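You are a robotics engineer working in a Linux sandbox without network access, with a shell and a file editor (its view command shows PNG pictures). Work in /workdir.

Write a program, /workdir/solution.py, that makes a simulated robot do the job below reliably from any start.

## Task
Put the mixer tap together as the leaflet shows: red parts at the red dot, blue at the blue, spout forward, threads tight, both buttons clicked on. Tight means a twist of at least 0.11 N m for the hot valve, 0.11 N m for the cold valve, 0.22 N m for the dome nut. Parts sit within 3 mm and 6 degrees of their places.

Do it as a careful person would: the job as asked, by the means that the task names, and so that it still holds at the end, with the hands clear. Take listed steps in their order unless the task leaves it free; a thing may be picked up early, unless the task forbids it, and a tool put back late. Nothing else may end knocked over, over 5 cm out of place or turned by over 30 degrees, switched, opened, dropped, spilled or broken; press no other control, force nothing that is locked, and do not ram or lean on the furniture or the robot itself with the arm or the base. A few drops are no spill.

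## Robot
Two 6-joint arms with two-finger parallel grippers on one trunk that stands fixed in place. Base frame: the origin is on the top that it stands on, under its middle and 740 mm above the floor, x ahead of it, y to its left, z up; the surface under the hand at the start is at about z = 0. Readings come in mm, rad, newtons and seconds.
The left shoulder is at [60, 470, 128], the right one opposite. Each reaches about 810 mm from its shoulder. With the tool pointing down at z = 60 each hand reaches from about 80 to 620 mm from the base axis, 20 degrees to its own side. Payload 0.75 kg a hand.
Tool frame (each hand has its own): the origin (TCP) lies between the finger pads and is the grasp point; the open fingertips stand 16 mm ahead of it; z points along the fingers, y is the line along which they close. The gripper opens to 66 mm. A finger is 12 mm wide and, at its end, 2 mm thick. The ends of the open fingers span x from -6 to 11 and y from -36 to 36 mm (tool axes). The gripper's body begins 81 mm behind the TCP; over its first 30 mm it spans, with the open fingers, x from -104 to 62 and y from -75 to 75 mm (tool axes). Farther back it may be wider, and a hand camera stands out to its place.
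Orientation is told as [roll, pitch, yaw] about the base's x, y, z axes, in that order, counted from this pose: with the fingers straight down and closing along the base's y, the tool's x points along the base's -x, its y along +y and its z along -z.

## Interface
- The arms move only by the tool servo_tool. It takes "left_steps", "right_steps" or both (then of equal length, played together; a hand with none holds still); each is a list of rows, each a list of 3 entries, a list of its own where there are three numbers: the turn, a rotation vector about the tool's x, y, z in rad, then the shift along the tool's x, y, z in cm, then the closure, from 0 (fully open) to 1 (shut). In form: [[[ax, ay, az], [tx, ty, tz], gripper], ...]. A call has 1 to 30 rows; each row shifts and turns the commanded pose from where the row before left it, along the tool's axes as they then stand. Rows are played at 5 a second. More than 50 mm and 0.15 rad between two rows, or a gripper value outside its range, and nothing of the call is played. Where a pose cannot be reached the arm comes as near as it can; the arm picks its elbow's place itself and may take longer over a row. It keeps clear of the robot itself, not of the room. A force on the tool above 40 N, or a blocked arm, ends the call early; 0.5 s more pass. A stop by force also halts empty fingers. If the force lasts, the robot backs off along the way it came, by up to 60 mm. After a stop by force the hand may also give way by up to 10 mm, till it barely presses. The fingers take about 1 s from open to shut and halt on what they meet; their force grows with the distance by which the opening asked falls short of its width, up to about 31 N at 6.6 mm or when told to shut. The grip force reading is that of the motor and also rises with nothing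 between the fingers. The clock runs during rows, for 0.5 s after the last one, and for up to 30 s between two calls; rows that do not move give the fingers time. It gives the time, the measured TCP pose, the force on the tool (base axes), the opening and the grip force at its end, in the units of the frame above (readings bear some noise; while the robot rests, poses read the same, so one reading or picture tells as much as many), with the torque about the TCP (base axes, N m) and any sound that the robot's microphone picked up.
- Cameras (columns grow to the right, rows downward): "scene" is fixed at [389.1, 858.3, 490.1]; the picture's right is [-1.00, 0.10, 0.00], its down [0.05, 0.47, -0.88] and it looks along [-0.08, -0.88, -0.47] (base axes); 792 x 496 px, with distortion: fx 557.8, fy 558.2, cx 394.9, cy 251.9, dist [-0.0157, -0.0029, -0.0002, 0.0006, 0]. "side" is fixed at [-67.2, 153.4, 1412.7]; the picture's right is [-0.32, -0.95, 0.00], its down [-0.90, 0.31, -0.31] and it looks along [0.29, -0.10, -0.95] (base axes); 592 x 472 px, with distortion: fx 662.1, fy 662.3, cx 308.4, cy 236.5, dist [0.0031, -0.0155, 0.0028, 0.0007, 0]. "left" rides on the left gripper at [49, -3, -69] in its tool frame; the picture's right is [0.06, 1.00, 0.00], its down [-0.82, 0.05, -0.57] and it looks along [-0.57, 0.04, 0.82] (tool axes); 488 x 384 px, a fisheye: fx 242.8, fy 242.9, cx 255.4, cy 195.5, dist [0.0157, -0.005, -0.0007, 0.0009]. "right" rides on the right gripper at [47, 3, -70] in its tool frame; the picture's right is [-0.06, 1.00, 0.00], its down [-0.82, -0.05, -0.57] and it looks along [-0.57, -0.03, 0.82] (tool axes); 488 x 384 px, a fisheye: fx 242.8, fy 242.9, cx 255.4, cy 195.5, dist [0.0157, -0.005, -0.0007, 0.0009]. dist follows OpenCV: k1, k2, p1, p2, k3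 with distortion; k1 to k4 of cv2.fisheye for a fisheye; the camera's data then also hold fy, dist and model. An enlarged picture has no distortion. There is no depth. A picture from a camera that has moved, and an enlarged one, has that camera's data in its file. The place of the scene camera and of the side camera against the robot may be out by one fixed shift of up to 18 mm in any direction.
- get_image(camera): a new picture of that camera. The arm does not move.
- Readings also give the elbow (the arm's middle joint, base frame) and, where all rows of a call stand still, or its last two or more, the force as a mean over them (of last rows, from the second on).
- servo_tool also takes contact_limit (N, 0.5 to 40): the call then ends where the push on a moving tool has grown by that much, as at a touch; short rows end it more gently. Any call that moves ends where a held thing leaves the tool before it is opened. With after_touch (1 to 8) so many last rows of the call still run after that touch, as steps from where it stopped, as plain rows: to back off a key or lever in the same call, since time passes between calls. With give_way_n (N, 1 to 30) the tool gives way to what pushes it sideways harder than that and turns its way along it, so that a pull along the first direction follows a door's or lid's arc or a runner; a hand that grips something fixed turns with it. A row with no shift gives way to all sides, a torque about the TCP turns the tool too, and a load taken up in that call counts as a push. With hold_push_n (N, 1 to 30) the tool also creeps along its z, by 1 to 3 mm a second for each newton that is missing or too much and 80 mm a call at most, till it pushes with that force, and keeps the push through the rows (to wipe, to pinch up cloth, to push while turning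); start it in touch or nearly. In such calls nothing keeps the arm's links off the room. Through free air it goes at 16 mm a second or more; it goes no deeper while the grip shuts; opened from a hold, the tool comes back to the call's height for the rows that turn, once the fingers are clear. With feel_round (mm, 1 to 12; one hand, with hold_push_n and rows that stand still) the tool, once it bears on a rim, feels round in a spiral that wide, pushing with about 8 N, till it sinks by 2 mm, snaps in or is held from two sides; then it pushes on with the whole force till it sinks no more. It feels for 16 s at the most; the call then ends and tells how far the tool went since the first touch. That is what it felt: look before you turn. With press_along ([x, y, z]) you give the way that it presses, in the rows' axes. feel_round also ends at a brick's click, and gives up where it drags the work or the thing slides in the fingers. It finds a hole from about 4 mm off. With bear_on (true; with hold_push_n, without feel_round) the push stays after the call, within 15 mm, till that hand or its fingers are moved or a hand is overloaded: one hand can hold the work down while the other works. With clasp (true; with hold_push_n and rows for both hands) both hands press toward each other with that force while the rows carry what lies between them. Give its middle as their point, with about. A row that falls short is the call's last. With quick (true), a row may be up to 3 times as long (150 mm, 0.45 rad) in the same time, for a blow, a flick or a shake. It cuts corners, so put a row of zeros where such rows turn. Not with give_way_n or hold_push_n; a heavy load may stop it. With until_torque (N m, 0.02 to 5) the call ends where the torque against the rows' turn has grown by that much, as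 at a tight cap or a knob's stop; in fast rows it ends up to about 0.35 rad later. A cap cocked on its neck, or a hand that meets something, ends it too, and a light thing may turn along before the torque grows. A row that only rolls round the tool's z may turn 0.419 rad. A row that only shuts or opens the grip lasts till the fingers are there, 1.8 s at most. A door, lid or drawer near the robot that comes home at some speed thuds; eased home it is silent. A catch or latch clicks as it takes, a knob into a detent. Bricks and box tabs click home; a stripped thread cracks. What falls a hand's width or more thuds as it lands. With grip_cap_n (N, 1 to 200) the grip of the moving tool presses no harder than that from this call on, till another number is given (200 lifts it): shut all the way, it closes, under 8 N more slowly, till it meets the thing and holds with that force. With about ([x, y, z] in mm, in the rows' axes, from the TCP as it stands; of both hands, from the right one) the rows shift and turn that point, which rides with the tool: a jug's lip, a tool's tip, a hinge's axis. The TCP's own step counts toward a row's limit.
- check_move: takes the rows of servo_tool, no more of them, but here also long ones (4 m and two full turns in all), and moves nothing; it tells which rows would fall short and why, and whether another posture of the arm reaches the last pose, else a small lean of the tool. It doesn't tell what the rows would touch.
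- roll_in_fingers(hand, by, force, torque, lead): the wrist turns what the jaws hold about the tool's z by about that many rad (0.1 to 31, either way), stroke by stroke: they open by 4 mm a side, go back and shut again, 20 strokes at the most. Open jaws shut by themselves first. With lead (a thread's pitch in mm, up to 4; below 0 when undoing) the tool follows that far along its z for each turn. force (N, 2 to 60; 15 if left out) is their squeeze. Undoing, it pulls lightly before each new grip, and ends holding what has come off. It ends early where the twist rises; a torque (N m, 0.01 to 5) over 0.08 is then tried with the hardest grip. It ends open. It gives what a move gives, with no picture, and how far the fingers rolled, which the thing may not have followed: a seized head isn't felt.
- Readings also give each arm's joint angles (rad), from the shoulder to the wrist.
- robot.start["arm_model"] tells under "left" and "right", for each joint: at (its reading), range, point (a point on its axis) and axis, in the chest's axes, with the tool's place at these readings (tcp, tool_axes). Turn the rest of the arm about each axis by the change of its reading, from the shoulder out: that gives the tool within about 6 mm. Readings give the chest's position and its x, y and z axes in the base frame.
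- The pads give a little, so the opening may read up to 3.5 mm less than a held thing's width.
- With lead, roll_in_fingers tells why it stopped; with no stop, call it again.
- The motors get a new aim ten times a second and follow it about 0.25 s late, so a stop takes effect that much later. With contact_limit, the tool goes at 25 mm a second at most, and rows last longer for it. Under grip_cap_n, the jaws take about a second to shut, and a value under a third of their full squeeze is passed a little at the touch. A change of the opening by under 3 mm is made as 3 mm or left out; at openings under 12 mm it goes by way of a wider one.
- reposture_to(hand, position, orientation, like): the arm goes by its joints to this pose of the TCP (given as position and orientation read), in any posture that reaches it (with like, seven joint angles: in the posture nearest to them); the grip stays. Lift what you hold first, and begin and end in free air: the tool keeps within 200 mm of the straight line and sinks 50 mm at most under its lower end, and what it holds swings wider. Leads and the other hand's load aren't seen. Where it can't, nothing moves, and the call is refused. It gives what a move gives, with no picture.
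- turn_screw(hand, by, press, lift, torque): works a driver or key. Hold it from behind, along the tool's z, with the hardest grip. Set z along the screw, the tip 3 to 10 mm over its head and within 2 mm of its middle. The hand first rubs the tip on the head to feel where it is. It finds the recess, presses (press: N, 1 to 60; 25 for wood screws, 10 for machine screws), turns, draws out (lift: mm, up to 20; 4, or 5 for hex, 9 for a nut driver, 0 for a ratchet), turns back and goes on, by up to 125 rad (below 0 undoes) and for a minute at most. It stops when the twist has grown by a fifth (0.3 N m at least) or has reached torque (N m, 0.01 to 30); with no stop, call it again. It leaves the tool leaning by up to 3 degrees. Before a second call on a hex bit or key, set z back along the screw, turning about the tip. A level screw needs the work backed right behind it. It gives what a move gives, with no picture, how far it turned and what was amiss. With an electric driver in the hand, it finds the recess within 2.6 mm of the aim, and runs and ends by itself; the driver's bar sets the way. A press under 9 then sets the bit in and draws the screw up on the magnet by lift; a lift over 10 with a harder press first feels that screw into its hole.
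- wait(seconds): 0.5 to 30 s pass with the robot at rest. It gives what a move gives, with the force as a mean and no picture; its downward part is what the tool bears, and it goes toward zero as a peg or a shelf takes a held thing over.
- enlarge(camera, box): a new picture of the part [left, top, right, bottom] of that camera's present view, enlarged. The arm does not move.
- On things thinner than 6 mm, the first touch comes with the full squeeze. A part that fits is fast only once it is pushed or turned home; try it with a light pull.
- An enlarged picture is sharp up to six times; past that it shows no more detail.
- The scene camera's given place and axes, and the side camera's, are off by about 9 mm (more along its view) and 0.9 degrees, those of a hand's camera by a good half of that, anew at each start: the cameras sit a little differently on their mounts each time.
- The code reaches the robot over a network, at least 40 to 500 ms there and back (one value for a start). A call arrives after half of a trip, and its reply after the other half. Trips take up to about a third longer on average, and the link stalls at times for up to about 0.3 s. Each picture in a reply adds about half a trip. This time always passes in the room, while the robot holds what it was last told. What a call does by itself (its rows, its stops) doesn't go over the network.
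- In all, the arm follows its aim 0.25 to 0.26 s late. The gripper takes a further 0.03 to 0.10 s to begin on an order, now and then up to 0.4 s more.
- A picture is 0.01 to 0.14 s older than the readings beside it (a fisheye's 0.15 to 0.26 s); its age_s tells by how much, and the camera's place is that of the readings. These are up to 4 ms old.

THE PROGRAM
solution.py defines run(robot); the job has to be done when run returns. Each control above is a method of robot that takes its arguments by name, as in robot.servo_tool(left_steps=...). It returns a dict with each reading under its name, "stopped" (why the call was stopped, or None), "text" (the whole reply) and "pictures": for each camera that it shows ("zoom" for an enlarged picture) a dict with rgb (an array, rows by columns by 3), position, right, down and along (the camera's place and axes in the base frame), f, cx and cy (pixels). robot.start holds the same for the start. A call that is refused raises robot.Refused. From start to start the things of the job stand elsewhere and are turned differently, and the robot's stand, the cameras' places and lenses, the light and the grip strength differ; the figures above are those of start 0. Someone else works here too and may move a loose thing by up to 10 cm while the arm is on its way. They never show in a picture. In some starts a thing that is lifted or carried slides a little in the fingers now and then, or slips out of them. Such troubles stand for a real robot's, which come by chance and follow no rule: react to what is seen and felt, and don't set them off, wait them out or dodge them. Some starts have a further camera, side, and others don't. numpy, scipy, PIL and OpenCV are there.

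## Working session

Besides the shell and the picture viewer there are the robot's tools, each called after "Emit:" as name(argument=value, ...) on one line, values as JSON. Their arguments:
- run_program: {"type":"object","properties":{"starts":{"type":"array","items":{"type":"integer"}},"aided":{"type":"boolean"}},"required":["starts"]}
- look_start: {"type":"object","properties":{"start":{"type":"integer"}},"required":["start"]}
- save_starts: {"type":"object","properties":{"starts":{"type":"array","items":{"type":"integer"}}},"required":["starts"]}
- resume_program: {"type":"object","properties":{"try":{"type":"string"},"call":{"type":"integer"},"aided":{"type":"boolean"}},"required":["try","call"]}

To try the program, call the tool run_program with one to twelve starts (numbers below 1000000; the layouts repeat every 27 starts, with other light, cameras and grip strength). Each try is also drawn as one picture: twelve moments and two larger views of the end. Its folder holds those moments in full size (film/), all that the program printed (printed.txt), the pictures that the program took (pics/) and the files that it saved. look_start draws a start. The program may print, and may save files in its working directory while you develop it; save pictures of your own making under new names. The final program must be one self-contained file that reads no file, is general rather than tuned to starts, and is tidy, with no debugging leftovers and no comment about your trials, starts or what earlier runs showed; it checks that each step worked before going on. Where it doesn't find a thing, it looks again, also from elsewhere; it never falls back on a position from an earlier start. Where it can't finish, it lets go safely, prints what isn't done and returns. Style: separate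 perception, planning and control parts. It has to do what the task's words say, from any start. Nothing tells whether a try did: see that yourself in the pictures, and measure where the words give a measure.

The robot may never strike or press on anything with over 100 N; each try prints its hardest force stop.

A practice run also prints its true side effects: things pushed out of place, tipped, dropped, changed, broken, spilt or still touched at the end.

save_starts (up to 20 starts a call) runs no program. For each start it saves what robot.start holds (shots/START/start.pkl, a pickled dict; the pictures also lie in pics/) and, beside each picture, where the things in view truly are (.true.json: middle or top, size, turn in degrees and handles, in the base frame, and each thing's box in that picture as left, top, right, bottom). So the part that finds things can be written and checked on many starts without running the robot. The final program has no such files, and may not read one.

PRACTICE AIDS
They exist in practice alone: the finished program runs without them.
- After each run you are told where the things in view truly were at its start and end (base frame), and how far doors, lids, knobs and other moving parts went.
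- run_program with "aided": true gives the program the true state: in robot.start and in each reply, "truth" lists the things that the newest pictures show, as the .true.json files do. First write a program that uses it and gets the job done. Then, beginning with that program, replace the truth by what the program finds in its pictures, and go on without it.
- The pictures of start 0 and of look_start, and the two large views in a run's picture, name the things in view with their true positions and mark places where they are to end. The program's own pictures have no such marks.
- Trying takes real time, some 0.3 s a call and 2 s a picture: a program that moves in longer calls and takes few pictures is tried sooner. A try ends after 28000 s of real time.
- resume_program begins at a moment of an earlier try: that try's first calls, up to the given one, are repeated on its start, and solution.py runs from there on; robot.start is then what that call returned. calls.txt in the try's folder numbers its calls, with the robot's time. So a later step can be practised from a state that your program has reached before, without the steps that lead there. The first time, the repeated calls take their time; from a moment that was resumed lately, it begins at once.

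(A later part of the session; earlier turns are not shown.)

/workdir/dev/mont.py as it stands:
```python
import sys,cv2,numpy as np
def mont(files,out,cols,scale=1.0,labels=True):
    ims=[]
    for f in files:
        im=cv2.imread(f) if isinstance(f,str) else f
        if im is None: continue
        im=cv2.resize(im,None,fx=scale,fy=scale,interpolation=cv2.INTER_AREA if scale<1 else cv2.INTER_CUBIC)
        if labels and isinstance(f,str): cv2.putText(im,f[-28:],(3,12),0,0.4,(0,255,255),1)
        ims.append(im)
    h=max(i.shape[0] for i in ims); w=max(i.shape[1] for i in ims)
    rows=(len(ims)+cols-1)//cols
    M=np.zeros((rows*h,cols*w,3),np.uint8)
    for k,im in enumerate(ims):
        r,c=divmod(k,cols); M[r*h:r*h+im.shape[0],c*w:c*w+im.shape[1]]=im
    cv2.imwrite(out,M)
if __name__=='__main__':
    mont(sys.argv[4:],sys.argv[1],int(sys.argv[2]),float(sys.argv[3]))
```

```bash
cd /workdir && cat src/d_find.py src/e_kin.py
```

```text
# ======================================================================================
# Perception: finding things in a picture
# ======================================================================================

COLOURS = {"red": (0, 0.25), "green": (1, 0.08), "blue": (2, 0.135)}  # channel, and its least lead over the others


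def colour_mask(picture, colour):
    channel, lead = COLOURS[colour]
    rgb = cv2.GaussianBlur(picture.rgb.astype(np.float32), (0, 0), 0.8)
    return rgb[..., channel] - np.delete(rgb, channel, 2).max(2) > lead * (rgb.sum(2) + DARK)


def colour_share(picture, colour, points):
    """The share of these points that show the colour."""
    pixels = picture.pixels(points)
    pixels = pixels[picture.contains(pixels)].round().astype(int)
    return float(colour_mask(picture, colour)[pixels[:, 1], pixels[:, 0]].mean()) if len(pixels) else 0.0


def blobs(mask, least):
    """The pixels of each patch in a mask, the largest first."""
    count, labels, stats, _ = cv2.connectedComponentsWithStats(mask.astype(np.uint8))
    order = [k for k in np.argsort(-stats[:, cv2.CC_STAT_AREA]) if k and stats[k, cv2.CC_STAT_AREA] >= least]
    return [np.argwhere(labels == k)[:, ::-1].astype(float) for k in order[:12]]


def shortlist(picture, guesses, reach, count, shrink, screens=()):
    """Swings each guess, a shape and a pose, about the camera by up to reach pixels till it meets most edges.

    Gives the best ones as (index of the guess, pose)."""
    small = cv2.resize(picture.tones(0.7), None, fx=1 / shrink, fy=1 / shrink, interpolation=cv2.INTER_AREA)
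    maps, reach, eye = direction_maps(small), int(reach / shrink) + 1, shift(*picture.pose[:3, 3])
    found = []
    for index, (shape, pose) in enumerate(guesses):
        contour = Contour(picture, shape, pose, screens, 300)
        if len(contour.points) < 10:
            continue
        scores = slide(maps, (contour.pixels + 0.5) / shrink - 0.5, contour.normals, contour.weights, reach)
        middle = contour.pixels.mean(0)
        found += [(value, index, middle, (place - reach) * shrink) for value, place in peaks(scores, 2, 2)]
    best = []
    for _, index, middle, offset in sorted(found, key=lambda entry: -entry[0])[:count]:
        before, after = picture.rays([middle, middle + offset])
        best.append((index, eye @ turn(np.cross(before, after)) @ inverse(eye) @ guesses[index][1]))
    return best


def best_fit(picture, shape, poses, prior, reach, count=3, sigmas=(4, 2, 1), screens=(), shrink=2):
    """The best fit of a shape near any of these poses."""
    starts = [pose for _, pose in shortlist(picture, [(shape, pose) for pose in poses], reach, count, shrink, screens)]
    fits = [fit_shape([picture], shape, pose, prior, sigmas, screens) for pose in (poses[0], *starts)]
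    return max(fits, key=lambda fit: fit.score * fit.support)


def spun(pose, count, centre=(0, 0, 0)):
    """The pose turned in equal steps about the upright line through a point."""
    return [shift(*centre) @ turn(EZ * 2 * np.pi * k / count) @ inverse(shift(*centre)) @ pose for k in range(count)]


def find_body(picture, shape=BODY):
    """Looks for the tap body round each red or blue spot that could be one of its dots."""
    poses = []
    for colour, x in (("red", -PORT_X), ("blue", PORT_X)):
        for pixels in blobs(colour_mask(picture, colour), 12):
            spot = picture.on_plane(pixels, DOT_Z)
            if norm(spot.std(0)) < 18 and norm(spot.mean(0)) < 900:
                poses += spun(shift(*(spot.mean(0) - [x, DOT_Y, DOT_Z])), 36, spot.mean(0))
    starts = shortlist(picture, [(shape, pose) for pose in poses], 6, 8, 2)
    fits = [fit_shape([picture], shape, pose, firmness(40, 10), (6, 4, 2, 1)) for _, pose in starts]
    return max(fits, key=lambda fit: fit.score * fit.support, default=Fit(np.eye(4)))


def fit_fingers(picture, opening, tool):
    """Where the hand's own fingers lie in its picture."""
    screen, picture.screen = picture.screen, None
    sight = unit(picture.pose[:3, 3] - tool[:3, 3])
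    fits = [fit_shape([picture], fingers_shape(opening), moved(tool, far * sight + aside * tool[:3, 1]),
                      firmness(8, 1), (10, 6, 3, 1.5, 1), anchor=tool) for far in (-8, 8) for aside in (-3, 3)]
    picture.screen = screen
    return max(fits, key=lambda fit: fit.score)


def find_board(pictures, side):
    """Looks for this side's mat round the middle of the largest blue-grey patch."""
    patches = []
    for picture in pictures:
        red, green, blue = cv2.split(cv2.GaussianBlur(picture.rgb.astype(np.float32), (0, 0), 1.5))
        mask = (blue - red > 0.03 * (red + green + blue)) & (green > red) & (green > 0.2 * np.median(green))
        for pixels in blobs(mask, 2000):
            points = picture.on_plane(pixels[::7], BOARD_Z)
            if norm(points.mean(0)) < 700 and points[:, 1].mean() * side > 0:
                patches.append((len(pixels), picture, points))
    if not patches:
        return Fit(np.eye(4))
    _, picture, points = max(patches, key=lambda patch: patch[0])
    (x, y), _, angle = cv2.minAreaRect(points[:, :2].astype(np.float32))
    poses = spun(frame(about_z(np.radians(angle)), (x, y, 0)), 4, (x, y, 0))
    prior = firmness((20, 20, 4), (0.7, 0.7, 10))
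    fits = [best_fit(picture, BOARDS[side], [pose], prior, 20, 2, (6, 3, 1.5, 1)) for pose in poses]
    return max(fits, key=lambda fit: fit.score * fit.support)


def find_leaflet(pictures):
    """The leaflet leans back from its lower edge: the near side of a white patch that rises across the table."""
    edges = []
    for picture in pictures:
        rgb = cv2.GaussianBlur(picture.rgb.astype(np.float32), (0, 0), 1.0)
        white = (rgb.min(2) > 0.75 * np.percentile(rgb.min(2), 90)) & (np.abs(rgb[..., 0] - rgb[..., 2]) < 0.075 * rgb.sum(2))
        for pixels in blobs(cv2.morphologyEx(white.astype(np.uint8), cv2.MORPH_CLOSE, np.ones((3, 3), np.uint8)), 600):
            points = picture.on_plane(pixels, 0.0)
            near, far = np.percentile(points[:, 0], [2, 90])
            if 420 < near < 660 and far > near + 100:
                edges.append(points[points[:, 0] < near + 12])
    if not edges:
        return Fit(np.eye(4))
    points = np.vstack(edges)
    points = points[np.abs(points[:, 0] - np.median(points[:, 0])) < 25]
    left, right = np.percentile(points[:, 1], [99.5, 0.5])
    poses = [shift(np.median(points[:, 0]) - 5, y) for y in (left - LEAFLET_WIDTH / 2, right + LEAFLET_WIDTH / 2)]
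    fits = [fit_shape(pictures, LEAFLET, pose, firmness((15, 25, 1), (0.2, 0.2, 3)), (10, 6, 3, 2)) for pose in poses]
    return max(fits, key=lambda fit: fit.score)


class Foreground:
    """What a picture from above shows on the wood and the mats beside the things that are known."""

    STEP = 2

    def __init__(self, picture, mats, known):
        self.picture = picture
        tones = picture.tones(0.7)[::self.STEP, ::self.STEP]
        self.pixels = np.indices(tones.shape[:2])[::-1].transpose(1, 2, 0) * self.STEP
        self.points = picture.on_plane(self.pixels, BOARD_Z + 0.5)
        x, y = self.points[..., 0], self.points[..., 1]
        self.open = ((np.linalg.norm((self.pixels - picture.centre) / picture.focal, axis=2) < 0.95)
                     & (x > -20) & (x < 680) & (np.abs(y) < 640))
        for shape, pose in [(picture.screen, np.eye(4)), *known]:
            self.cover(shape, pose)
        inside = np.full(x.shape, -1e3)
        for pose in mats:
            inside = np.maximum(inside, (BOARD_HALF - np.abs(apply(inverse(pose), self.points)[..., :2])).min(2))
        wood, mat = self._unlike(tones, inside < -3, 0.5), self._unlike(tones, inside > 3, 0.0)
        self.strength = np.where(inside < -8, wood, np.where(inside > 8, mat, np.minimum(wood, mat) - 0.4)).clip(0)

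    def _unlike(self, tones, region, darkest):
        """From 0 to 1, how unlike each pixel is to the surface that fills the region."""
        region = region & self.open
        if region.sum() < 50:
            return np.ones(region.shape, np.float32)
        light = tones[..., 0] + DARK
        values = np.dstack([tones[..., 1:] / light[..., None], np.log(light)])
        usual = np.median(values[region], axis=0)
        weights = (region & (np.linalg.norm(values[..., :2] - usual[:2], axis=2) < 0.2)).astype(np.float32)
        local = cv2.GaussianBlur((values - usual) * weights[..., None], (0, 0), 7)
        off = values - usual - local / (cv2.GaussianBlur(weights, (0, 0), 7)[..., None] + 0.02)
        unlike = np.maximum((np.linalg.norm(off[..., :2], axis=2) - 0.14) / 0.14, (off[..., 2] - 0.22) / 0.15)
        return np.maximum(unlike, (darkest - np.exp(off[..., 2])) / 0.12).clip(0, 1)

    def cover(self, shape, pose):
        back = inverse(pose)
        hidden = np.zeros(self.open.shape, np.uint8)
        hidden[self.open] = shape.hides(apply(back, self.points[self.open]), apply(back, self.picture.pose[:3, 3]))
        self.open &= cv2.dilate(hidden, np.ones((5, 5), np.uint8)) == 0

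    def strike(self, point, radius):
        eye = self.picture.pose[:3, 3]
        self.open &= np.linalg.norm(np.cross(unit(self.points - eye), point - eye), axis=2) > radius

    def spots(self):
        """The places that stand out, as (strength, point), the plainest first."""
        salience = cv2.GaussianBlur((self.strength * self.open).astype(np.float32), (0, 0), 2.5)
        return [(value, self.picture.on_plane(place * self.STEP, 20.0))
                for value, place in peaks(salience, 30, 4) if value > 0.13]
# ======================================================================================
# Planning: kinematics
# ======================================================================================

JOINTS = [0, 1, 3, 4, 5, 6]  # the readings list a seventh joint that does not move


class Kinematics:
    """One arm as its readings describe it: waist, shoulder, elbow and a ball wrist."""

    def __init__(self, start, hand):
        model = start["arm_model"][hand]
        points, at = np.array(model["point"], float), np.array(model["at"])
        self.limits = np.array(model["range"])[JOINTS]
        self.shoulder = points[1] + np.round(start["chest position"])
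        self.signs = np.where([True, False, False, True, False, True], np.sign(model["axis"][0][2]), 1.0)
        self.upper, self.fore = norm(points[3] - points[1]), norm(points[5] - points[3])
        self.hand = norm(model["tcp"] - points[5])
        self.crook = np.arctan2((points[3] - points[1]) @ level(at[0] * self.signs[0]), points[3, 2] - points[1, 2]) - at[1]

    def chain(self, joints):
        """Elbow, wrist, tool pose and the six joint axes."""
        waist, shoulder, elbow, roll, pitch, twist = joints * self.signs
        plane = about_z(waist)
        elbow_at = self.shoulder + self.upper * plane @ about_y(shoulder + self.crook)[:, 2]
        forearm = plane @ about_y(shoulder + elbow) @ about_z(roll)
        wrist_at = elbow_at + self.fore * forearm[:, 2]
        tool = forearm @ about_y(pitch) @ about_z(twist)
        axes = np.array([EZ, plane[:, 1], plane[:, 1], forearm[:, 2], forearm[:, 1], tool[:, 2]])
        return elbow_at, wrist_at, frame(tool, wrist_at + self.hand * tool[:, 2]), axes * self.signs[:, None]

    def forward(self, joints):
        return self.chain(joints)[2]

    def jacobian(self, joints):
        elbow, wrist, tool, axes = self.chain(joints)
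        pivots = np.array([self.shoulder, self.shoulder, elbow, wrist, wrist, wrist])
        return np.vstack([np.cross(axes, tool[:3, 3] - pivots).T, axes.T])

    def backward(self, pose, near=None):
        """Joint angles with the elbow up, as near to those given as can be; out of reach the arm is stretched."""
        reach = pose[:3, 3] - self.hand * pose[:3, 2] - self.shoulder
        waist, span = heading(reach), norm(reach)
        bend = np.arccos(np.clip((span ** 2 - self.upper ** 2 - self.fore ** 2) / (2 * self.upper * self.fore), -1, 1))
        rise = np.arctan2(np.hypot(reach[0], reach[1]), reach[2])
        rise -= np.arctan2(self.fore * np.sin(bend), self.upper + self.fore * np.cos(bend))
        wrist = (about_z(waist) @ about_y(rise + bend)).T @ pose[:3, :3]
        pitch = np.arctan2(np.hypot(wrist[0, 2], wrist[1, 2]), wrist[2, 2])
        roll, twist = np.arctan2(wrist[1, 2], wrist[0, 2]), np.arctan2(wrist[2, 1], -wrist[2, 0])
        joints = np.array([waist, rise - self.crook, bend + self.crook, roll, pitch, twist]) * self.signs
        if near is None:
            return joints
        other = joints * [1, 1, 1, 1, -1, 1] + [0, 0, 0, np.pi, 0, np.pi]
        return min((near + wrap(option - near) for option in (joints, other)), key=lambda option: norm(option - near))


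def read_pose(reply, hand):
    return frame(Rotation.from_euler("xyz", reply[hand + "_orientation"]).as_matrix() @ TOOL_DOWN,
                 reply[hand + "_position"])


class ArmModel(Kinematics):
    """An arm as it truly is: the errors are six joint offsets, the foot's shift and the camera's mounting."""

    SPREAD = np.array([0.012, 0.012, 0.015, 0.04, 0.04, 0.04, 5, 5, 5, 6, 6, 6, 0.012, 0.012, 0.012])

    def __init__(self, start, hand):
        super().__init__(start, hand)
        self.lens = Picture(start["pictures"][hand])
        self.told_mount = inverse(read_pose(start, hand)) @ self.lens.told
        self.errors = np.zeros(15)

    def tool(self, joints):
        return moved(self.forward(joints + self.errors[:6]), self.errors[6:9])

    def mount(self):
        return nudged(self.told_mount, self.errors[9:])

    def camera(self, joints):
        return self.tool(joints) @ self.mount()

    def joints_for(self, pose, near=None):
        near = None if near is None else near + self.errors[:6]
        return self.backward(moved(pose, -self.errors[6:9]), near) - self.errors[:6]

    def ease(self, joints):
        """How far (rad) these joints are from their stops, a stretched elbow and a straight wrist."""
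        room = np.minimum(joints - self.limits[:, 0], self.limits[:, 1] - joints)
        return min(room.min() - 0.04, joints[2] + self.errors[2] - self.crook - 0.25, joints[4] - 0.3,
                   2.2 - abs(joints[3]))


class Calibration:
    """Fits both arms' errors and the place of the tap body to all that the hands' cameras saw of it."""

    def __init__(self, models, body):
        self.models = models
        self.places = [np.array([body[0, 3], body[1, 3], heading(body[:3, 0])])]  # more, if it is moved meanwhile
        self.sights = []

    @staticmethod
    def body_at(place):
        return frame(about_z(place[2]), (place[0], place[1], 0))

    @property
    def body(self):
        return self.body_at(self.places[-1])

    def add(self, model, camera, fit, joints=None):
        """Notes a fit of the body or, without joints, one of the hand's own fingers."""
        known = sum(sight[0] is model and sight[1] is not None for sight in self.sights)
        if joints is not None and norm((fit.pose - self.body)[:2, 3]) > (60, 30, 18)[min(known, 2)]:
            self.places.append(np.array([fit.pose[0, 3], fit.pose[1, 3], heading(fit.pose[:3, 0])]))
        axes = np.kron(np.eye(2), camera[:3, :3])
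        floor = firmness(0.3, 0.3) if joints is None else firmness(0.7, 0.25)
        spread = np.linalg.inv(axes.T @ fit.information @ axes + firmness(100, 60)) + np.linalg.inv(floor)
        weight = np.linalg.cholesky(np.linalg.inv(spread)).T
        self.sights.append((model, joints, len(self.places) - 1, inverse(camera) @ fit.pose, weight))

    def _residuals(self, values):
        for k, model in enumerate(self.models):
            model.errors = values[15 * k:15 * k + 15]
        self.places = list(values[15 * len(self.models):].reshape(-1, 3))
        rows = [model.errors / model.SPREAD for model in self.models]
        for model, joints, place, seen, weight in self.sights:
            expected = (inverse(model.mount()) if joints is None
                        else inverse(model.camera(joints)) @ self.body_at(self.places[place]))
            rows.append(weight @ difference(expected, seen))
        return np.concatenate(rows)

    def solve(self):
        values = np.concatenate([model.errors for model in self.models] + self.places)
        fixed = 15 * len(self.models)
        for _ in range(3):
            residuals = self._residuals(values)
            rates = np.column_stack([self._residuals(values + step) - residuals
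                                     for step in 1e-5 * np.eye(len(values))]) / 1e-5
            misfits = (residuals[fixed:].reshape(-1, 6) ** 2).mean(1)
            weighted = rates.T * np.r_[np.ones(fixed), np.repeat(1 / (1 + misfits / 4), 6)]
            values = values - np.linalg.solve(weighted @ rates + 1e-6 * np.eye(len(values)), weighted @ residuals)
        return np.sqrt((self._residuals(values)[fixed:].reshape(-1, 6) ** 2).mean(1))
```

```bash
cd /workdir && cat src/f_plan.py src/g_arm.py
```

```text
# ======================================================================================
# Planning: the scene, paths and grasps
# ======================================================================================


class Part:
    """One part of the tap: where it goes on the body, and where it was last seen."""

    def __init__(self, name, kind, x, z, entry, clear=None, colour=None):
        self.name, self.kind, self.colour = name, kind, colour
        self.seat = frame(about_z(-np.pi / 2), (x, 0, z))
        self.entry = entry - z  # how far above its seat it meets the close fit that it goes into or over
        self.clear = (clear or entry) - z  # how far above its seat it is free of everything
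        self.pose = None
        self.mounted = False


def parts_in_order():
    taps = (("hot", -PORT_X, "red"), ("cold", PORT_X, "blue"))
    stem, cartridge = 135.3, 147.0
    return [*(Part(f"{name} valve", VALVE, x, 61.3, PORT_Z, colour=colour) for name, x, colour in taps),
            Part("check valve", CHECK_VALVE, 0, 99.7, POST_Z, colour="green"),
            Part("lower glide ring", RING, 0, COLLAR_Z, POST_Z, cartridge),
            Part("spout", SPOUT, 0, 78.9, POST_Z, cartridge),
            Part("upper glide ring", RING, 0, 116.9, POST_Z, cartridge),
            Part("dome nut", NUT, 0, 121.4, POST_Z, cartridge),
            *(Part(f"{name} shroud", SHROUD, x, PORT_Z, stem - 24, stem) for name, x, _ in taps),
            *(Part(f"{name} handle", HANDLE, x, 108.4, stem) for name, x, _ in taps),
            *(Part(f"{name} button", BUTTON, x, 128.4, stem, colour=colour) for name, x, colour in taps)]


class Obstacles:
    """Things that a hand has to keep clear of."""

    def __init__(self, placed):
        self.items = []
        for shape, pose in placed:
            points = apply(pose, cloud_of(shape))
            self.items.append((shape, inverse(pose), points, points.min(0), points.max(0)))

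    def clearance(self, shape, points, pose, enough=25.0, table=True):
        """The gap round a shape, which has these points on it, at this pose."""
        points, back = apply(pose, points), inverse(pose)
        low, high = points.min(0) - enough, points.max(0) + enough
        gap = min(enough, low[2] + enough) if table else enough
        for other, to_other, cloud, least, most in self.items:
            if (least > high).any() or (most < low).any():
                continue
            near = cloud[((cloud > low) & (cloud < high)).all(1)]
            if len(near):
                gap = min(gap, shape.distance(apply(back, near)).min())
            near = points[((points > least - enough) & (points < most + enough)).all(1)]
            if len(near):
                gap = min(gap, other.distance(apply(to_other, near)).min())
        return gap


class Scene:
    """What is known of the things on the table."""

    def __init__(self, models):
        self.parts = parts_in_order()
        self.body = None
        robot = Shape(6.0).lathe([(55, 0), (55, 60), (35, 60), (35, 130)])
        for model in models:
            robot.lathe([(105, 0), (105, 22), (65, 22), (65, 175)], shift(*model.shoulder[:2]))
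        self.robot = robot
        self.furniture = {robot: np.eye(4)}  # the poses of the shapes that stay where they are

    def seat(self, part):
        return self.body @ part.seat

    def tap(self, without=None):
        """The body with the parts that are on it."""
        shape = Shape().include(BODY)
        for part in self.parts:
            if part.mounted and part is not without:
                shape.include(part.kind.shape, part.seat, 0.05 if part.kind.folds else 0.3)
        return shape

    def placed(self, *without):
        """Each known thing as (shape, pose)."""
        things = list(self.furniture.items()) + [(BODY, self.body)]
        things += [(part.kind.shape, self.seat(part) if part.mounted else part.pose)
                   for part in self.parts if part not in without]
        return [(shape, pose) for shape, pose in things if pose is not None and shape not in without]

    def obstacles(self, *without):
        return Obstacles(self.placed(*without))

    def ground(self, points, inset=0.0):
        """The height of the table, a board or the tap's base under each point."""
        slabs = [(self.furniture.get(board), 160, 120, BOARD_Z) for board in BOARDS.values()]
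        heights = np.zeros(len(points))
        for pose, length, width, top in slabs + [(self.body, 140, 60, DOT_Z), (self.body, 116, 26, 61)]:
            if pose is not None:
                heights[(np.abs(apply(inverse(pose), points)[:, :2]) < np.array([length, width]) - inset).all(1)] = top
        return heights

    def settled(self, kind, pose):
        """The pose with the small error in its height taken out, so that the part rests on the ground."""
        points = apply(pose, kind.cloud)
        gap = (points[:, 2] - self.ground(points, 2.0)).min()
        return moved(pose, -gap * EZ) if gap < 5 else pose


@lru_cache(None)
def cloud_of(shape):
    return shape.cloud(4.0 if shape.spacing < 2 else 8.0)


@lru_cache(None)
def hand_at(opening):
    shape = hand_shape(opening)
    return shape, shape.corners


def loaded_hand(opening, load=None):
    """The hand's shape and points, with the part and its pose in the tool's frame if it holds one."""
    shape, points = hand_at(round(opening))
    if load is None:
        return shape, points
    kind, pose = load[0].kind, load[1]
    return (Shape().include(shape, weight=0).include(kind.shape, pose, 0),
            np.vstack([points, apply(pose, kind.cloud[::3])]))


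ROW_LIMITS = np.array([0.07, 0.07, 0.09, 0.11, 0.11, 0.13])  # rad a row


def timed(corners, pace=1.0):
    """Rows of joint angles through these corners, starting and ending gently."""
    corners = np.array(corners)
    lengths = np.r_[0, np.cumsum(np.linalg.norm(np.diff(corners, axis=0) / ROW_LIMITS, axis=1) + 1e-6)]
    count = int(lengths[-1] / pace) + 3
    speeds = np.minimum(np.minimum(np.arange(count) + 0.6, count - 0.6 - np.arange(count)) / 2, 1)
    gone = np.cumsum(speeds) / speeds.sum() * lengths[-1]
    return np.column_stack([np.interp(gone, lengths, column) for column in corners.T])


def raised(model, joints, z):
    """Joints that hold the tool at least this high, drawn in as far as its reach asks."""
    pose = model.tool(joints)
    if pose[2, 3] >= z:
        return joints
    inward = unit((model.shoulder - pose[:3, 3]) * [1, 1, 0])
    for drawn in range(0, 200, 10):
        higher = model.joints_for(moved(pose, EZ * (z - pose[2, 3]) + inward * drawn), joints)
        if higher[2] + model.errors[2] - model.crook > 0.3:
            break
    return higher.clip(model.limits[:, 0] + 0.03, model.limits[:, 1] - 0.03)


def plan_path(model, start, goal, obstacles, hand, margin=18.0):
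    """The lowest way from one set of joints to another that keeps the margin, or else the roomiest."""
    ends = [obstacles.clearance(*hand, model.tool(joints), margin) for joints in (start, goal)]
    places = np.array([model.tool(joints)[:3, 3] for joints in (start, goal)])
    best = None
    for z in (0, *np.arange(places[:, 2].min() + 35, 340, 35)):
        corners = [start, raised(model, start, z), raised(model, goal, z), goal]
        spare = 0.0
        for joints in timed(corners, 0.6):
            pose = model.tool(joints)
            wanted = min(margin, (np.array(ends) - 2 + 0.2 * np.linalg.norm(places - pose[:3, 3], axis=1)).min())
            spare = min(spare, obstacles.clearance(*hand, pose, margin) - wanted)
            if best is not None and spare < best[0]:
                break
        if best is None or spare > best[0]:
            best = (spare, corners)
        if spare >= 0:
            break
    return best[1]


def strain(model, pose):
    """How awkward this pose is for the arm; None where it cannot take it."""
    joints = model.joints_for(pose)
    ease = model.ease(joints)
    return None if ease < 0 else 6 * max(0.0, 0.35 - ease) + 0.15 * joints[5] ** 2 + 0.1 * joints[3] ** 2


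def view(model, point, distance, tilt, spin, off=0.2):
    """The tool's pose for a look at a point, along a line that leans outward by tilt and passes the fingers by off."""
    sight = about_z(heading(point - model.shoulder)) @ about_y(-tilt) @ about_z(spin) @ TOOL_DOWN
    rotation = sight @ about_y(off)
    return frame(rotation, point - distance * sight[:, 2] - rotation @ model.mount()[:3, 3])


def plan_view(model, obstacles, point, distance, tilt=0.0, spin=0.0, off=0.2):
    """The view nearest to the wanted one that the arm can take, with its cost."""
    options = []
    for lean in np.arange(-0.45, 1.1, 0.15):
        for twist in (0, -0.8, 0.8, -1.6, 1.6):
            pose = view(model, point, distance, tilt + lean, spin + twist, off)
            cost = strain(model, pose)
            if cost is not None:
                options.append((0.3 * cost + 4 * abs(lean) + abs(twist), pose))
    options.sort(key=lambda option: option[0])
    hand = loaded_hand(FULL_OPENING)
    return next((option for option in options if obstacles.clearance(*hand, option[1]) > 15), (np.inf, None))


# ======================================================================================
# Control: one arm
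# ======================================================================================

FRICTION = np.array([3.0, 10.0, 5.0, 4.0, 4.0, 4.0]) * 1e-3  # rad by which each joint trails its command
STIFFNESS = np.array([70.0, 265.0, 250.0, 70.0, 200.0, 9.0])  # N m / rad


class Trouble(Exception):
    """A step did not work out."""


class Arm:
    """Moves one arm to true poses, leading each soft joint by what it has been seen to trail."""

    def __init__(self, robot, hand):
        self.robot, self.hand = robot, hand
        self.model = ArmModel(robot.start, hand)
        self.side = np.sign(self.model.shoulder[1])
        self.closure = 0.0
        self.part, self.held = None, None  # what the fingers hold, and its pose in the tool's frame
        self.slack = np.zeros(6)  # the middle of the span of commands that leave a joint where it is
        self.read(robot.start)
        self.take_up()

    def read(self, reply):
        self.reply = reply
        angles = np.array(reply[self.hand + "_joint angles"])[JOINTS]
        self.joints = self.model.backward(read_pose(reply, self.hand), angles)
        self.opening = reply[self.hand + "_width"]

    @property
    def pose(self):
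        return self.model.tool(self.joints)

    def take_up(self):
        """At the start and after a stop the robot's command is the pose that it reads."""
        self.command, self.aim, self.way = read_pose(self.reply, self.hand), self.joints, np.zeros(6)

    def play(self, aims, **options):
        """Sends these joint commands, one a row; gives the reason for a stop, if there was one."""
        rows = []
        for self.aim in aims:
            pose = self.model.forward(self.aim)
            step = inverse(self.command) @ pose
            count = int(max(norm(step[:3, 3]) / 48, norm(rotvec(step)) / 0.145)) + 1
            part, ahead = rotvec(step) / count, step[:3, 3] / count / 10
            rows += [[part.tolist(), (rot(-k * part) @ ahead).tolist(), self.closure] for k in range(count)]
            self.command = pose
        for first in range(0, len(rows), 30):
            self.read(self.robot.servo_tool(**{self.hand + "_steps": rows[first:first + 30]}, **options))
            if self.reply["stopped"]:
                self.take_up()
                break
        return self.reply["stopped"]

    def follow(self, path, learn=True, rest=0):
        """Takes the joints through the path; in free air it learns how far they trail."""
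        aims, last = [], self.joints
        for joints in path:
            moving = np.abs(joints - last) > 0.002
            self.way = np.where(moving, np.sign(joints - last), self.way)
            last = np.where(moving, joints, last)
            aims.append(joints + self.slack + self.way * FRICTION)
        stopped = self.play(aims + aims[-1:] * rest)
        if learn and not stopped:
            self.slack += 0.7 * (path[-1] - self.joints).clip(-0.03, 0.03)
        return stopped

    def straight(self, goal, step=12.0):
        """Joints along a straight line from here to the goal."""
        start, joints = self.pose, self.joints
        change = difference(start, goal)
        count = int(max(norm(change[:3]) / step, norm(change[3:]) / (step / 200))) + 1
        path = []
        for share in np.arange(1, count + 1) / count:
            joints = self.model.joints_for(nudged(start, change * share), joints)
            path.append(joints)
        return path

    def move(self, goal, step=12.0, learn=True):
        return self.follow(self.straight(goal, step), learn)

    def trim(self, point, goal, within=0.6, tries=5):
        """Brings a point of the tool over the goal by the wrist alone, which sticks least."""
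        for _ in range(tries):
            pose = self.pose
            miss = (goal - apply(pose, point))[:2]
            if norm(miss) < within:
                return
            rates = self.model.jacobian(self.joints)
            rates = (rates[:3] + np.cross(rates[3:].T, pose[:3, :3] @ point).T)[:2]
            ease = np.array([0.1, 0.0, 0.15, 1.0, 1.0, 0.0])
            step = ease * np.linalg.lstsq(rates * ease, miss, rcond=None)[0]
            way = np.where(np.abs(step) > 0.0015, np.sign(step), self.way)
            self.play([self.aim + 0.8 * step + 0.7 * (way - self.way) * FRICTION])
            self.way = way

    def push(self, force, point=(0, 0, 0), rows=3, at=None):
        """Leans on what a point of the tool touches with this force, from these joints or from where it is."""
        at = self.joints if at is None else at
        rates = self.model.jacobian(at)
        rates = rates[:3] + np.cross(rates[3:].T, self.pose[:3, :3] @ point).T
        twist = rates.T @ force / 1000 / STIFFNESS
        self.way = np.sign(twist) * (np.abs(twist) > 0.004)
        goal = at + self.slack + twist + self.way * FRICTION
        return self.play([self.aim + (goal - self.aim) * (k + 1) / rows for k in range(rows)])

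    def relax(self):
        """Stops leaning on anything."""
        self.push(np.zeros(3), rows=2)

    def grip(self, opening, rows=1):
        self.closure = float(np.clip(1 - opening / FULL_OPENING, 0, 1))
        self.read(self.robot.servo_tool(**{self.hand + "_steps": [[[0, 0, 0], [0, 0, 0], self.closure]] * rows}))

    def look(self, centre=None, radius=0.0):
        """A picture from the hand's camera: all of it, or enlarged round a ball of this radius."""
        camera = self.model.camera(self.joints)
        if centre is None:
            reply = self.robot.get_image(camera=self.hand)
        else:
            lens, seen = self.model.lens, apply(inverse(camera), centre)
            half = max(radius * lens.focal[0] / norm(seen), 30)
            size = np.array([lens.width, lens.height])
            middle = lens.project(seen).clip(half / 2, size - half / 2)
            box = np.r_[(middle - half).clip(0), np.minimum(middle + half, size)]
            reply = self.robot.enlarge(camera=self.hand, box=[int(round(edge)) for edge in box])
        picture = Picture(next(iter(reply["pictures"].values())))
        picture.pose = camera @ inverse(self.model.forward(self.joints) @ self.model.told_mount) @ picture.told
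        picture.screen = Shape().include(fingers_screen(self.opening), self.pose, 0)
        return picture
```

```bash
cd /workdir && cat src/h_look.py tmp/old_plan_tail.py dev/core.py dev/rec.py solution.py
```

```text
# ======================================================================================
# Control: taking the hands where they have to go, and their cameras where they have to look
# ======================================================================================


class Crew:
    """The two arms in the scene; one works while the other waits aside."""

    def __init__(self, robot):
        self.arms = [Arm(robot, hand) for hand in ("left", "right")]
        self.scene = Scene([arm.model for arm in self.arms])
        self.parked = set()

    def travel(self, arm, goal):
        for other in self.arms:
            if other is not arm:
                self.park(other)
        self.parked.discard(arm)
        self._go(arm, goal)

    def park(self, arm):
        if arm not in self.parked:
            self._go(arm, frame(TOOL_DOWN, (260, arm.side * 430, 280)))
            self.parked.add(arm)

    def _go(self, arm, goal):
        load = (arm.part, arm.held) if arm.part else None
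        hand = loaded_hand(max(arm.opening, FULL_OPENING * (1 - arm.closure)), load)
        path = plan_path(arm.model, arm.joints, arm.model.joints_for(goal), self.scene.obstacles(arm.part), hand)
        stopped = arm.follow(timed(path, 0.8 if load else 1.0))
        if stopped:
            raise Trouble(stopped)

    def face(self, arms, point, distance, tilt=0.0, spin=0.0, off=0.2):
        """Turns the camera of whichever of these arms does it best on a point; gives that arm."""
        obstacles = self.scene.obstacles()
        options = [(*plan_view(arm.model, obstacles, np.array(point, float), distance, tilt, spin, off), arm)
                   for arm in arms]
        _, pose, arm = min(options, key=lambda option: option[0] + 0.7 * (option[2] in self.parked))
        if pose is None:
            return None
        self.travel(arm, pose)
        return arm


class Lookout:
    """Keeps the scene up to date with what the hands' cameras show."""

    CALIBRATION_VIEWS = [(330, 0.6, 0.0, 0.35), (270, 0.3, 1.2, 0.5), (250, 0.0, 2.4, 0.35), (260, 0.55, 0.0, 0.7),
                         (250, 0.0, -2.4, 0.35)]

    def __init__(self, crew):
        self.crew, self.scene = crew, crew.scene

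    def overviews(self, arm, crosswise=False):
        """Pictures from above that cover this arm's half of the table."""
        places = ((300, 150), (300, 330), (330, 480), (480, 60)) if crosswise else ((150, 280), (330, 320), (490, 300))
        for x, y in places:
            point = np.array([x, y * arm.side, 0.0])
            spin = wrap(crosswise * np.pi / 2 - heading(point - arm.model.shoulder), np.pi)
            if self.crew.face([arm], point, 360, 0.0, spin):
                yield arm.look()

    def find_body(self, pictures):
        for picture in pictures:
            fit = find_body(picture, self.scene.tap())
            if fit.score > 0.5 and fit.support > 130:
                self.scene.body = frame(about_z(heading(fit.pose[:3, 0])), fit.pose[:3, 3] * [1, 1, 0])
                return
        raise Trouble("the tap body is not to be seen")

    def body_views(self):
        for spin in (0.0, 1.5):
            for arm in self.crew.arms:
                for x in (330, 200, 460):
                    if self.crew.face([arm], (x, 0, 0), 400, 0.3, spin):
                        yield arm.look()

    def calibrate(self):
        """Finds the body, and from several views of it learns where each hand and its camera truly are."""
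        self.find_body(chain((arm.look() for arm in self.crew.arms), self.body_views()))
        calibration = Calibration([arm.model for arm in self.crew.arms], self.scene.body)
        for arm in self.crew.arms:
            seen = 0
            for count, (distance, tilt, spin, off) in enumerate(self.CALIBRATION_VIEWS * 2):
                if seen == len(self.CALIBRATION_VIEWS):
                    break
                if not self.crew.face([arm], self.scene.body[:3, 3] + 60 * EZ, distance + 8 * count, tilt, spin, off):
                    continue
                picture = arm.look()
                fit = best_fit(picture, BODY, [self.scene.body], firmness(30, 10), 40)
                fit = fit if fit.score > 0.55 else max(fit, find_body(picture), key=lambda f: f.score * f.support)
                if fit.score > 0.45 and fit.support > 100:
                    calibration.add(arm.model, picture.pose, fit, arm.joints)
                    seen += 1
                fingers = fit_fingers(picture, arm.opening, arm.pose)
                if fingers.score > 0.75:
                    calibration.add(arm.model, picture.pose, fingers)
                calibration.solve()
                self.scene.body = calibration.body
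            if seen < 3:
                raise Trouble(f"the {arm.hand} camera does not see the tap body")
# For each kind: its width in the fingers, the heights of the fingertips in a grip from the top (best first),
# and the height at which it is taken from the side.
GRIPS = {VALVE: (25.4, (26,), 26), CHECK_VALVE: (16, (38,), 38), RING: (40, (-1.5, 1.0), 2.3),
         SPOUT: (40, (28.5,), 28), NUT: (40, (12, 18), 20), SHROUD: (38, (9, 14), 16),
         HANDLE: (24, (8,), 12), BUTTON: (18, (3.5, 6), 7.5)}
LEANS = np.radians([30, 45, 60, 75, 90, 120, 135])
PAD = 1.5  # the middle of the fingertips lies this far along the tool's x


class Grasp:
    """The tool's pose in a part's frame, and how far the fingers open for it."""

    def __init__(self, height, azimuth, lean, bite, width, cost=0.0, x=0.0, pad=PAD):
        self.pose = (shift(x, 0, height) @ turn(EZ * azimuth) @ turn(EY * lean) @ frame(TOOL_DOWN)
                     @ shift(-pad, 0, bite - TIP))
        self.lean, self.width, self.cost = lean, width, cost
        self.opening = min(width + 16, FULL_OPENING)


def top_grasps(kind, pad=PAD):
    width, heights, _ = GRIPS[kind]
    azimuths = {VALVE: np.arange(30, 360, 60), HANDLE: np.arange(45, 360, 90), SPOUT: (90, 270)}
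    return [Grasp(height, azimuth, 0.0, 0.0, width, 0.8 * rank, pad=pad) for rank, height in enumerate(heights)
            for azimuth in np.radians(azimuths.get(kind, np.arange(0, 360, 15)))]


def side_grasps(kind, pose):
    """Grips across a part that lies, with the fingers closing level and leaning along its axis."""
    width, _, height = GRIPS[kind]
    up = heading(pose[2, :3])
    bite = min(0.25 * width, 6.0)
    return [Grasp(height, up + np.pi * (sign < 0), sign * lean, bite, width, 0.5 * (sign < 0) + (lean - 0.7) ** 2)
            for lean in LEANS for sign in (1, -1)]


def backed(pose, distance):
    return pose @ shift(z=-distance)


def plan_pick(model, obstacles, pose, grasps, standoff=45.0):
    """The grasps that can be made on a part at this pose, with their costs, the best first."""
    options = []
    for grasp in grasps:
        tool = pose @ grasp.pose
        strains = [strain(model, tool), strain(model, backed(tool, standoff)), strain(model, moved(tool, EZ * 30))]
        if None in strains or tool[2, 2] > -0.4:
            continue
        hand = loaded_hand(grasp.opening)
        gap = min(obstacles.clearance(*hand, backed(tool, back), 10) + 0.05 * back for back in (0, 15, 30, standoff))
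        if gap > 0.5:
            options.append((grasp.cost + max(strains) + 6 / (gap + 1), grasp))
    return sorted(options, key=lambda option: option[0])


def symmetric(kind, pose, folds=None):
    """All poses that put a part in the same place as this one."""
    count = (kind.folds if folds is None else folds) or 24
    return [pose @ turn(EZ * 2 * np.pi * k / count) for k in range(count)]


def plan_put(model, obstacles, held, width, poses, rise):
    """The best of the poses to lower a part to from this height and let it go, as (cost, pose)."""
    options = []
    for pose in poses:
        tool = pose @ inverse(held)
        above = moved(tool, EZ * rise)
        strains = [strain(model, tool), strain(model, above), strain(model, backed(tool, 30))]
        if None in strains:
            continue
        hand = loaded_hand(min(width + 10, FULL_OPENING))
        gap = min(obstacles.clearance(*hand, backed(tool, 4), 14), obstacles.clearance(*hand, above, 14))
        if gap > 1.5:
            options.append((max(strains) + 10 / (gap + 1), pose))
    return min(options, key=lambda option: option[0], default=None)
"""development loader: runs the source parts in one namespace"""
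import glob,pickle,sys,os
os.environ.setdefault('OPENBLAS_NUM_THREADS','1')
for _f in sorted(glob.glob(os.environ.get('SRC','/workdir/src')+'/*.py')): exec(compile(open(_f).read(),_f,'exec'),globals())
from mont import mont
np.set_printoptions(precision=2,suppress=True,linewidth=170)
def draw(pic,items,scale=1,im=None,text=None,crop=None):
    if im is None: im=cv2.resize(pic.rgb[:,:,::-1],None,fx=scale,fy=scale,interpolation=cv2.INTER_CUBIC)
    for k,(shape,pose) in enumerate(items):
        c=Contour(pic,shape,pose)
        for u in (c.pixels+0.5)*scale-0.5: cv2.circle(im,(int(round(u[0]*16)),int(round(u[1]*16))),10,[(0,255,0),(255,0,255),(0,255,255),(255,255,0)][k%4],-1,cv2.LINE_AA,4)
    if text: cv2.putText(im,text,(3,15),0,0.5,(0,255,255),1)
    return im
def loadlog(run): return pickle.load(open(f'/workdir/runs/{run}/log.pkl','rb'))
def calibrate_dims(build,dims,groups,free,sigmas=(3,2,1.5,1,1),prior=None,screens=()):
    """groups: list of [pictures, pose]; joint least squares over dims and poses"""
    prior=firmness(30,10) if prior is None else prior
    for sigma in sigmas:
        S=build(dims); P=[build({**dims,k:dims[k]+1e-3}) for k in free]
        H=np.eye(len(free))*0.3; g=np.zeros(len(free)); sc=[]; keep=[]
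        for G in groups:
            f=fit_shape(G[0],S,G[1],prior,(sigma,)); G[1]=f.pose; sc.append(f.score)
            A=prior.copy(); B=np.zeros((6,len(free))); a=np.zeros(6)
            for pic in G[0]:
                c=Contour(pic,S,G[1])
                if len(c.points)<6: continue
                c.search(2.5*sigma+1,0.7); gone,Jp=c.misfit(G[1]); e,w=c.match(gone,sigma); w=w*c.weights/(2*sigma)**2
                eye=inverse(inverse(pic.pose)@G[1])[:3,3]; base=S.outline(eye)[0]
                D=[]
                for p in P:
                    o=p.outline(eye)[0]
                    D.append((((o-base)[c.index]*1e3@G[1][:3,:3].T)*Jp[:,:3]).sum(1) if o.shape==base.shape else np.zeros(len(e)))
                D=np.array(D).T
                A+=(Jp.T*w)@Jp; B+=(Jp.T*w)@D; a+=(Jp.T*w)@e; H+=(D.T*w)@D; g+=(D.T*w)@e
            Ai=np.linalg.inv(A); H-=B.T@Ai@B; g-=B.T@Ai@a; keep.append((Ai,B,a))
        d=np.linalg.solve(H,g)
        for k,x in zip(free,d): dims[k]+=x
        for G,(Ai,B,a) in zip(groups,keep): G[1]=nudged(G[1],Ai@(a-B@d))
    print('score',np.round(sc,2)); print({k:f'{dims[k]:.2f}±{s:.2f}' for k,s in zip(free,np.sqrt(np.diag(np.linalg.inv(H))))})
    return dims
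"""development helpers: a recording robot, truth access"""
import pickle,time,numpy as np
class Rec:
    def __init__(s,robot):
        s._r=robot; s.start=robot.start; s.Refused=robot.Refused; s.log=[]; s.truth={}; s.n=0; s.tag=None; s.t0=time.time()
    def __getattr__(s,k):
        f=getattr(s._r,k)
        def call(**kw):
            r=f(**kw); s.n+=1
            s.log.append(dict(call=k,n=s.n,kw=kw,r=dict(r),tag=s.tag)); return r
        return call
    def save(s,**x): pickle.dump(dict(start=dict(s.start),log=s.log,**x),open('log.pkl','wb'))
import sys; sys.path.insert(0,'/workdir/dev')
from core import *
from rec import Rec
import time
def run(robot):
    robot=Rec(robot); crew=Crew(robot); eyes=Lookout(crew); data=[]
    solve=Calibration.solve
    def loud(c):
        r=solve(c); c.last=r; eyes.cal=c; return r
    Calibration.solve=loud
    eyes.calibrate(); print(eyes.cal.last,len(eyes.cal.places),time.time()-robot.t0)
    T={(t['name'],tuple(t['centre'])):t for t in robot.start['truth']}
    B=[t for t in T.values() if t['name']=='tap body'][0]; off=crew.scene.body[:3,3]-[*B['centre'][:2],0]; rng=np.random.default_rng(0); done=set()
    for arm in crew.arms:
        for p in eyes.overviews(arm):
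            for t in robot.log[-1]['r']['truth']: T[(t['name'],tuple(t['centre']))]=t
            zs=[]
            for key,t in T.items():
                if t['name'] in('tap body','drying board','leaflet') or key in done: continue
                c=np.array(t['centre'])+off
                if t['name']=='swivel spout': continue
                u=p.pixels(c)
                if p.contains(u,25) and abs(u[0]-250)<130 and u[1]<185:
                    done.add(key); zs.append((t,arm.look(c+rng.normal(0,5,3)*[1,1,0],60)))
            data.append((arm.hand,p,zs))
    pickle.dump(dict(data=data,truth=list(T.values()),off=off,body=crew.scene.body,errors=[a.model.errors for a in crew.arms],start=dict(robot.start)),open('over.pkl','wb'))
    print(off,len(done),time.time()-robot.t0)
```

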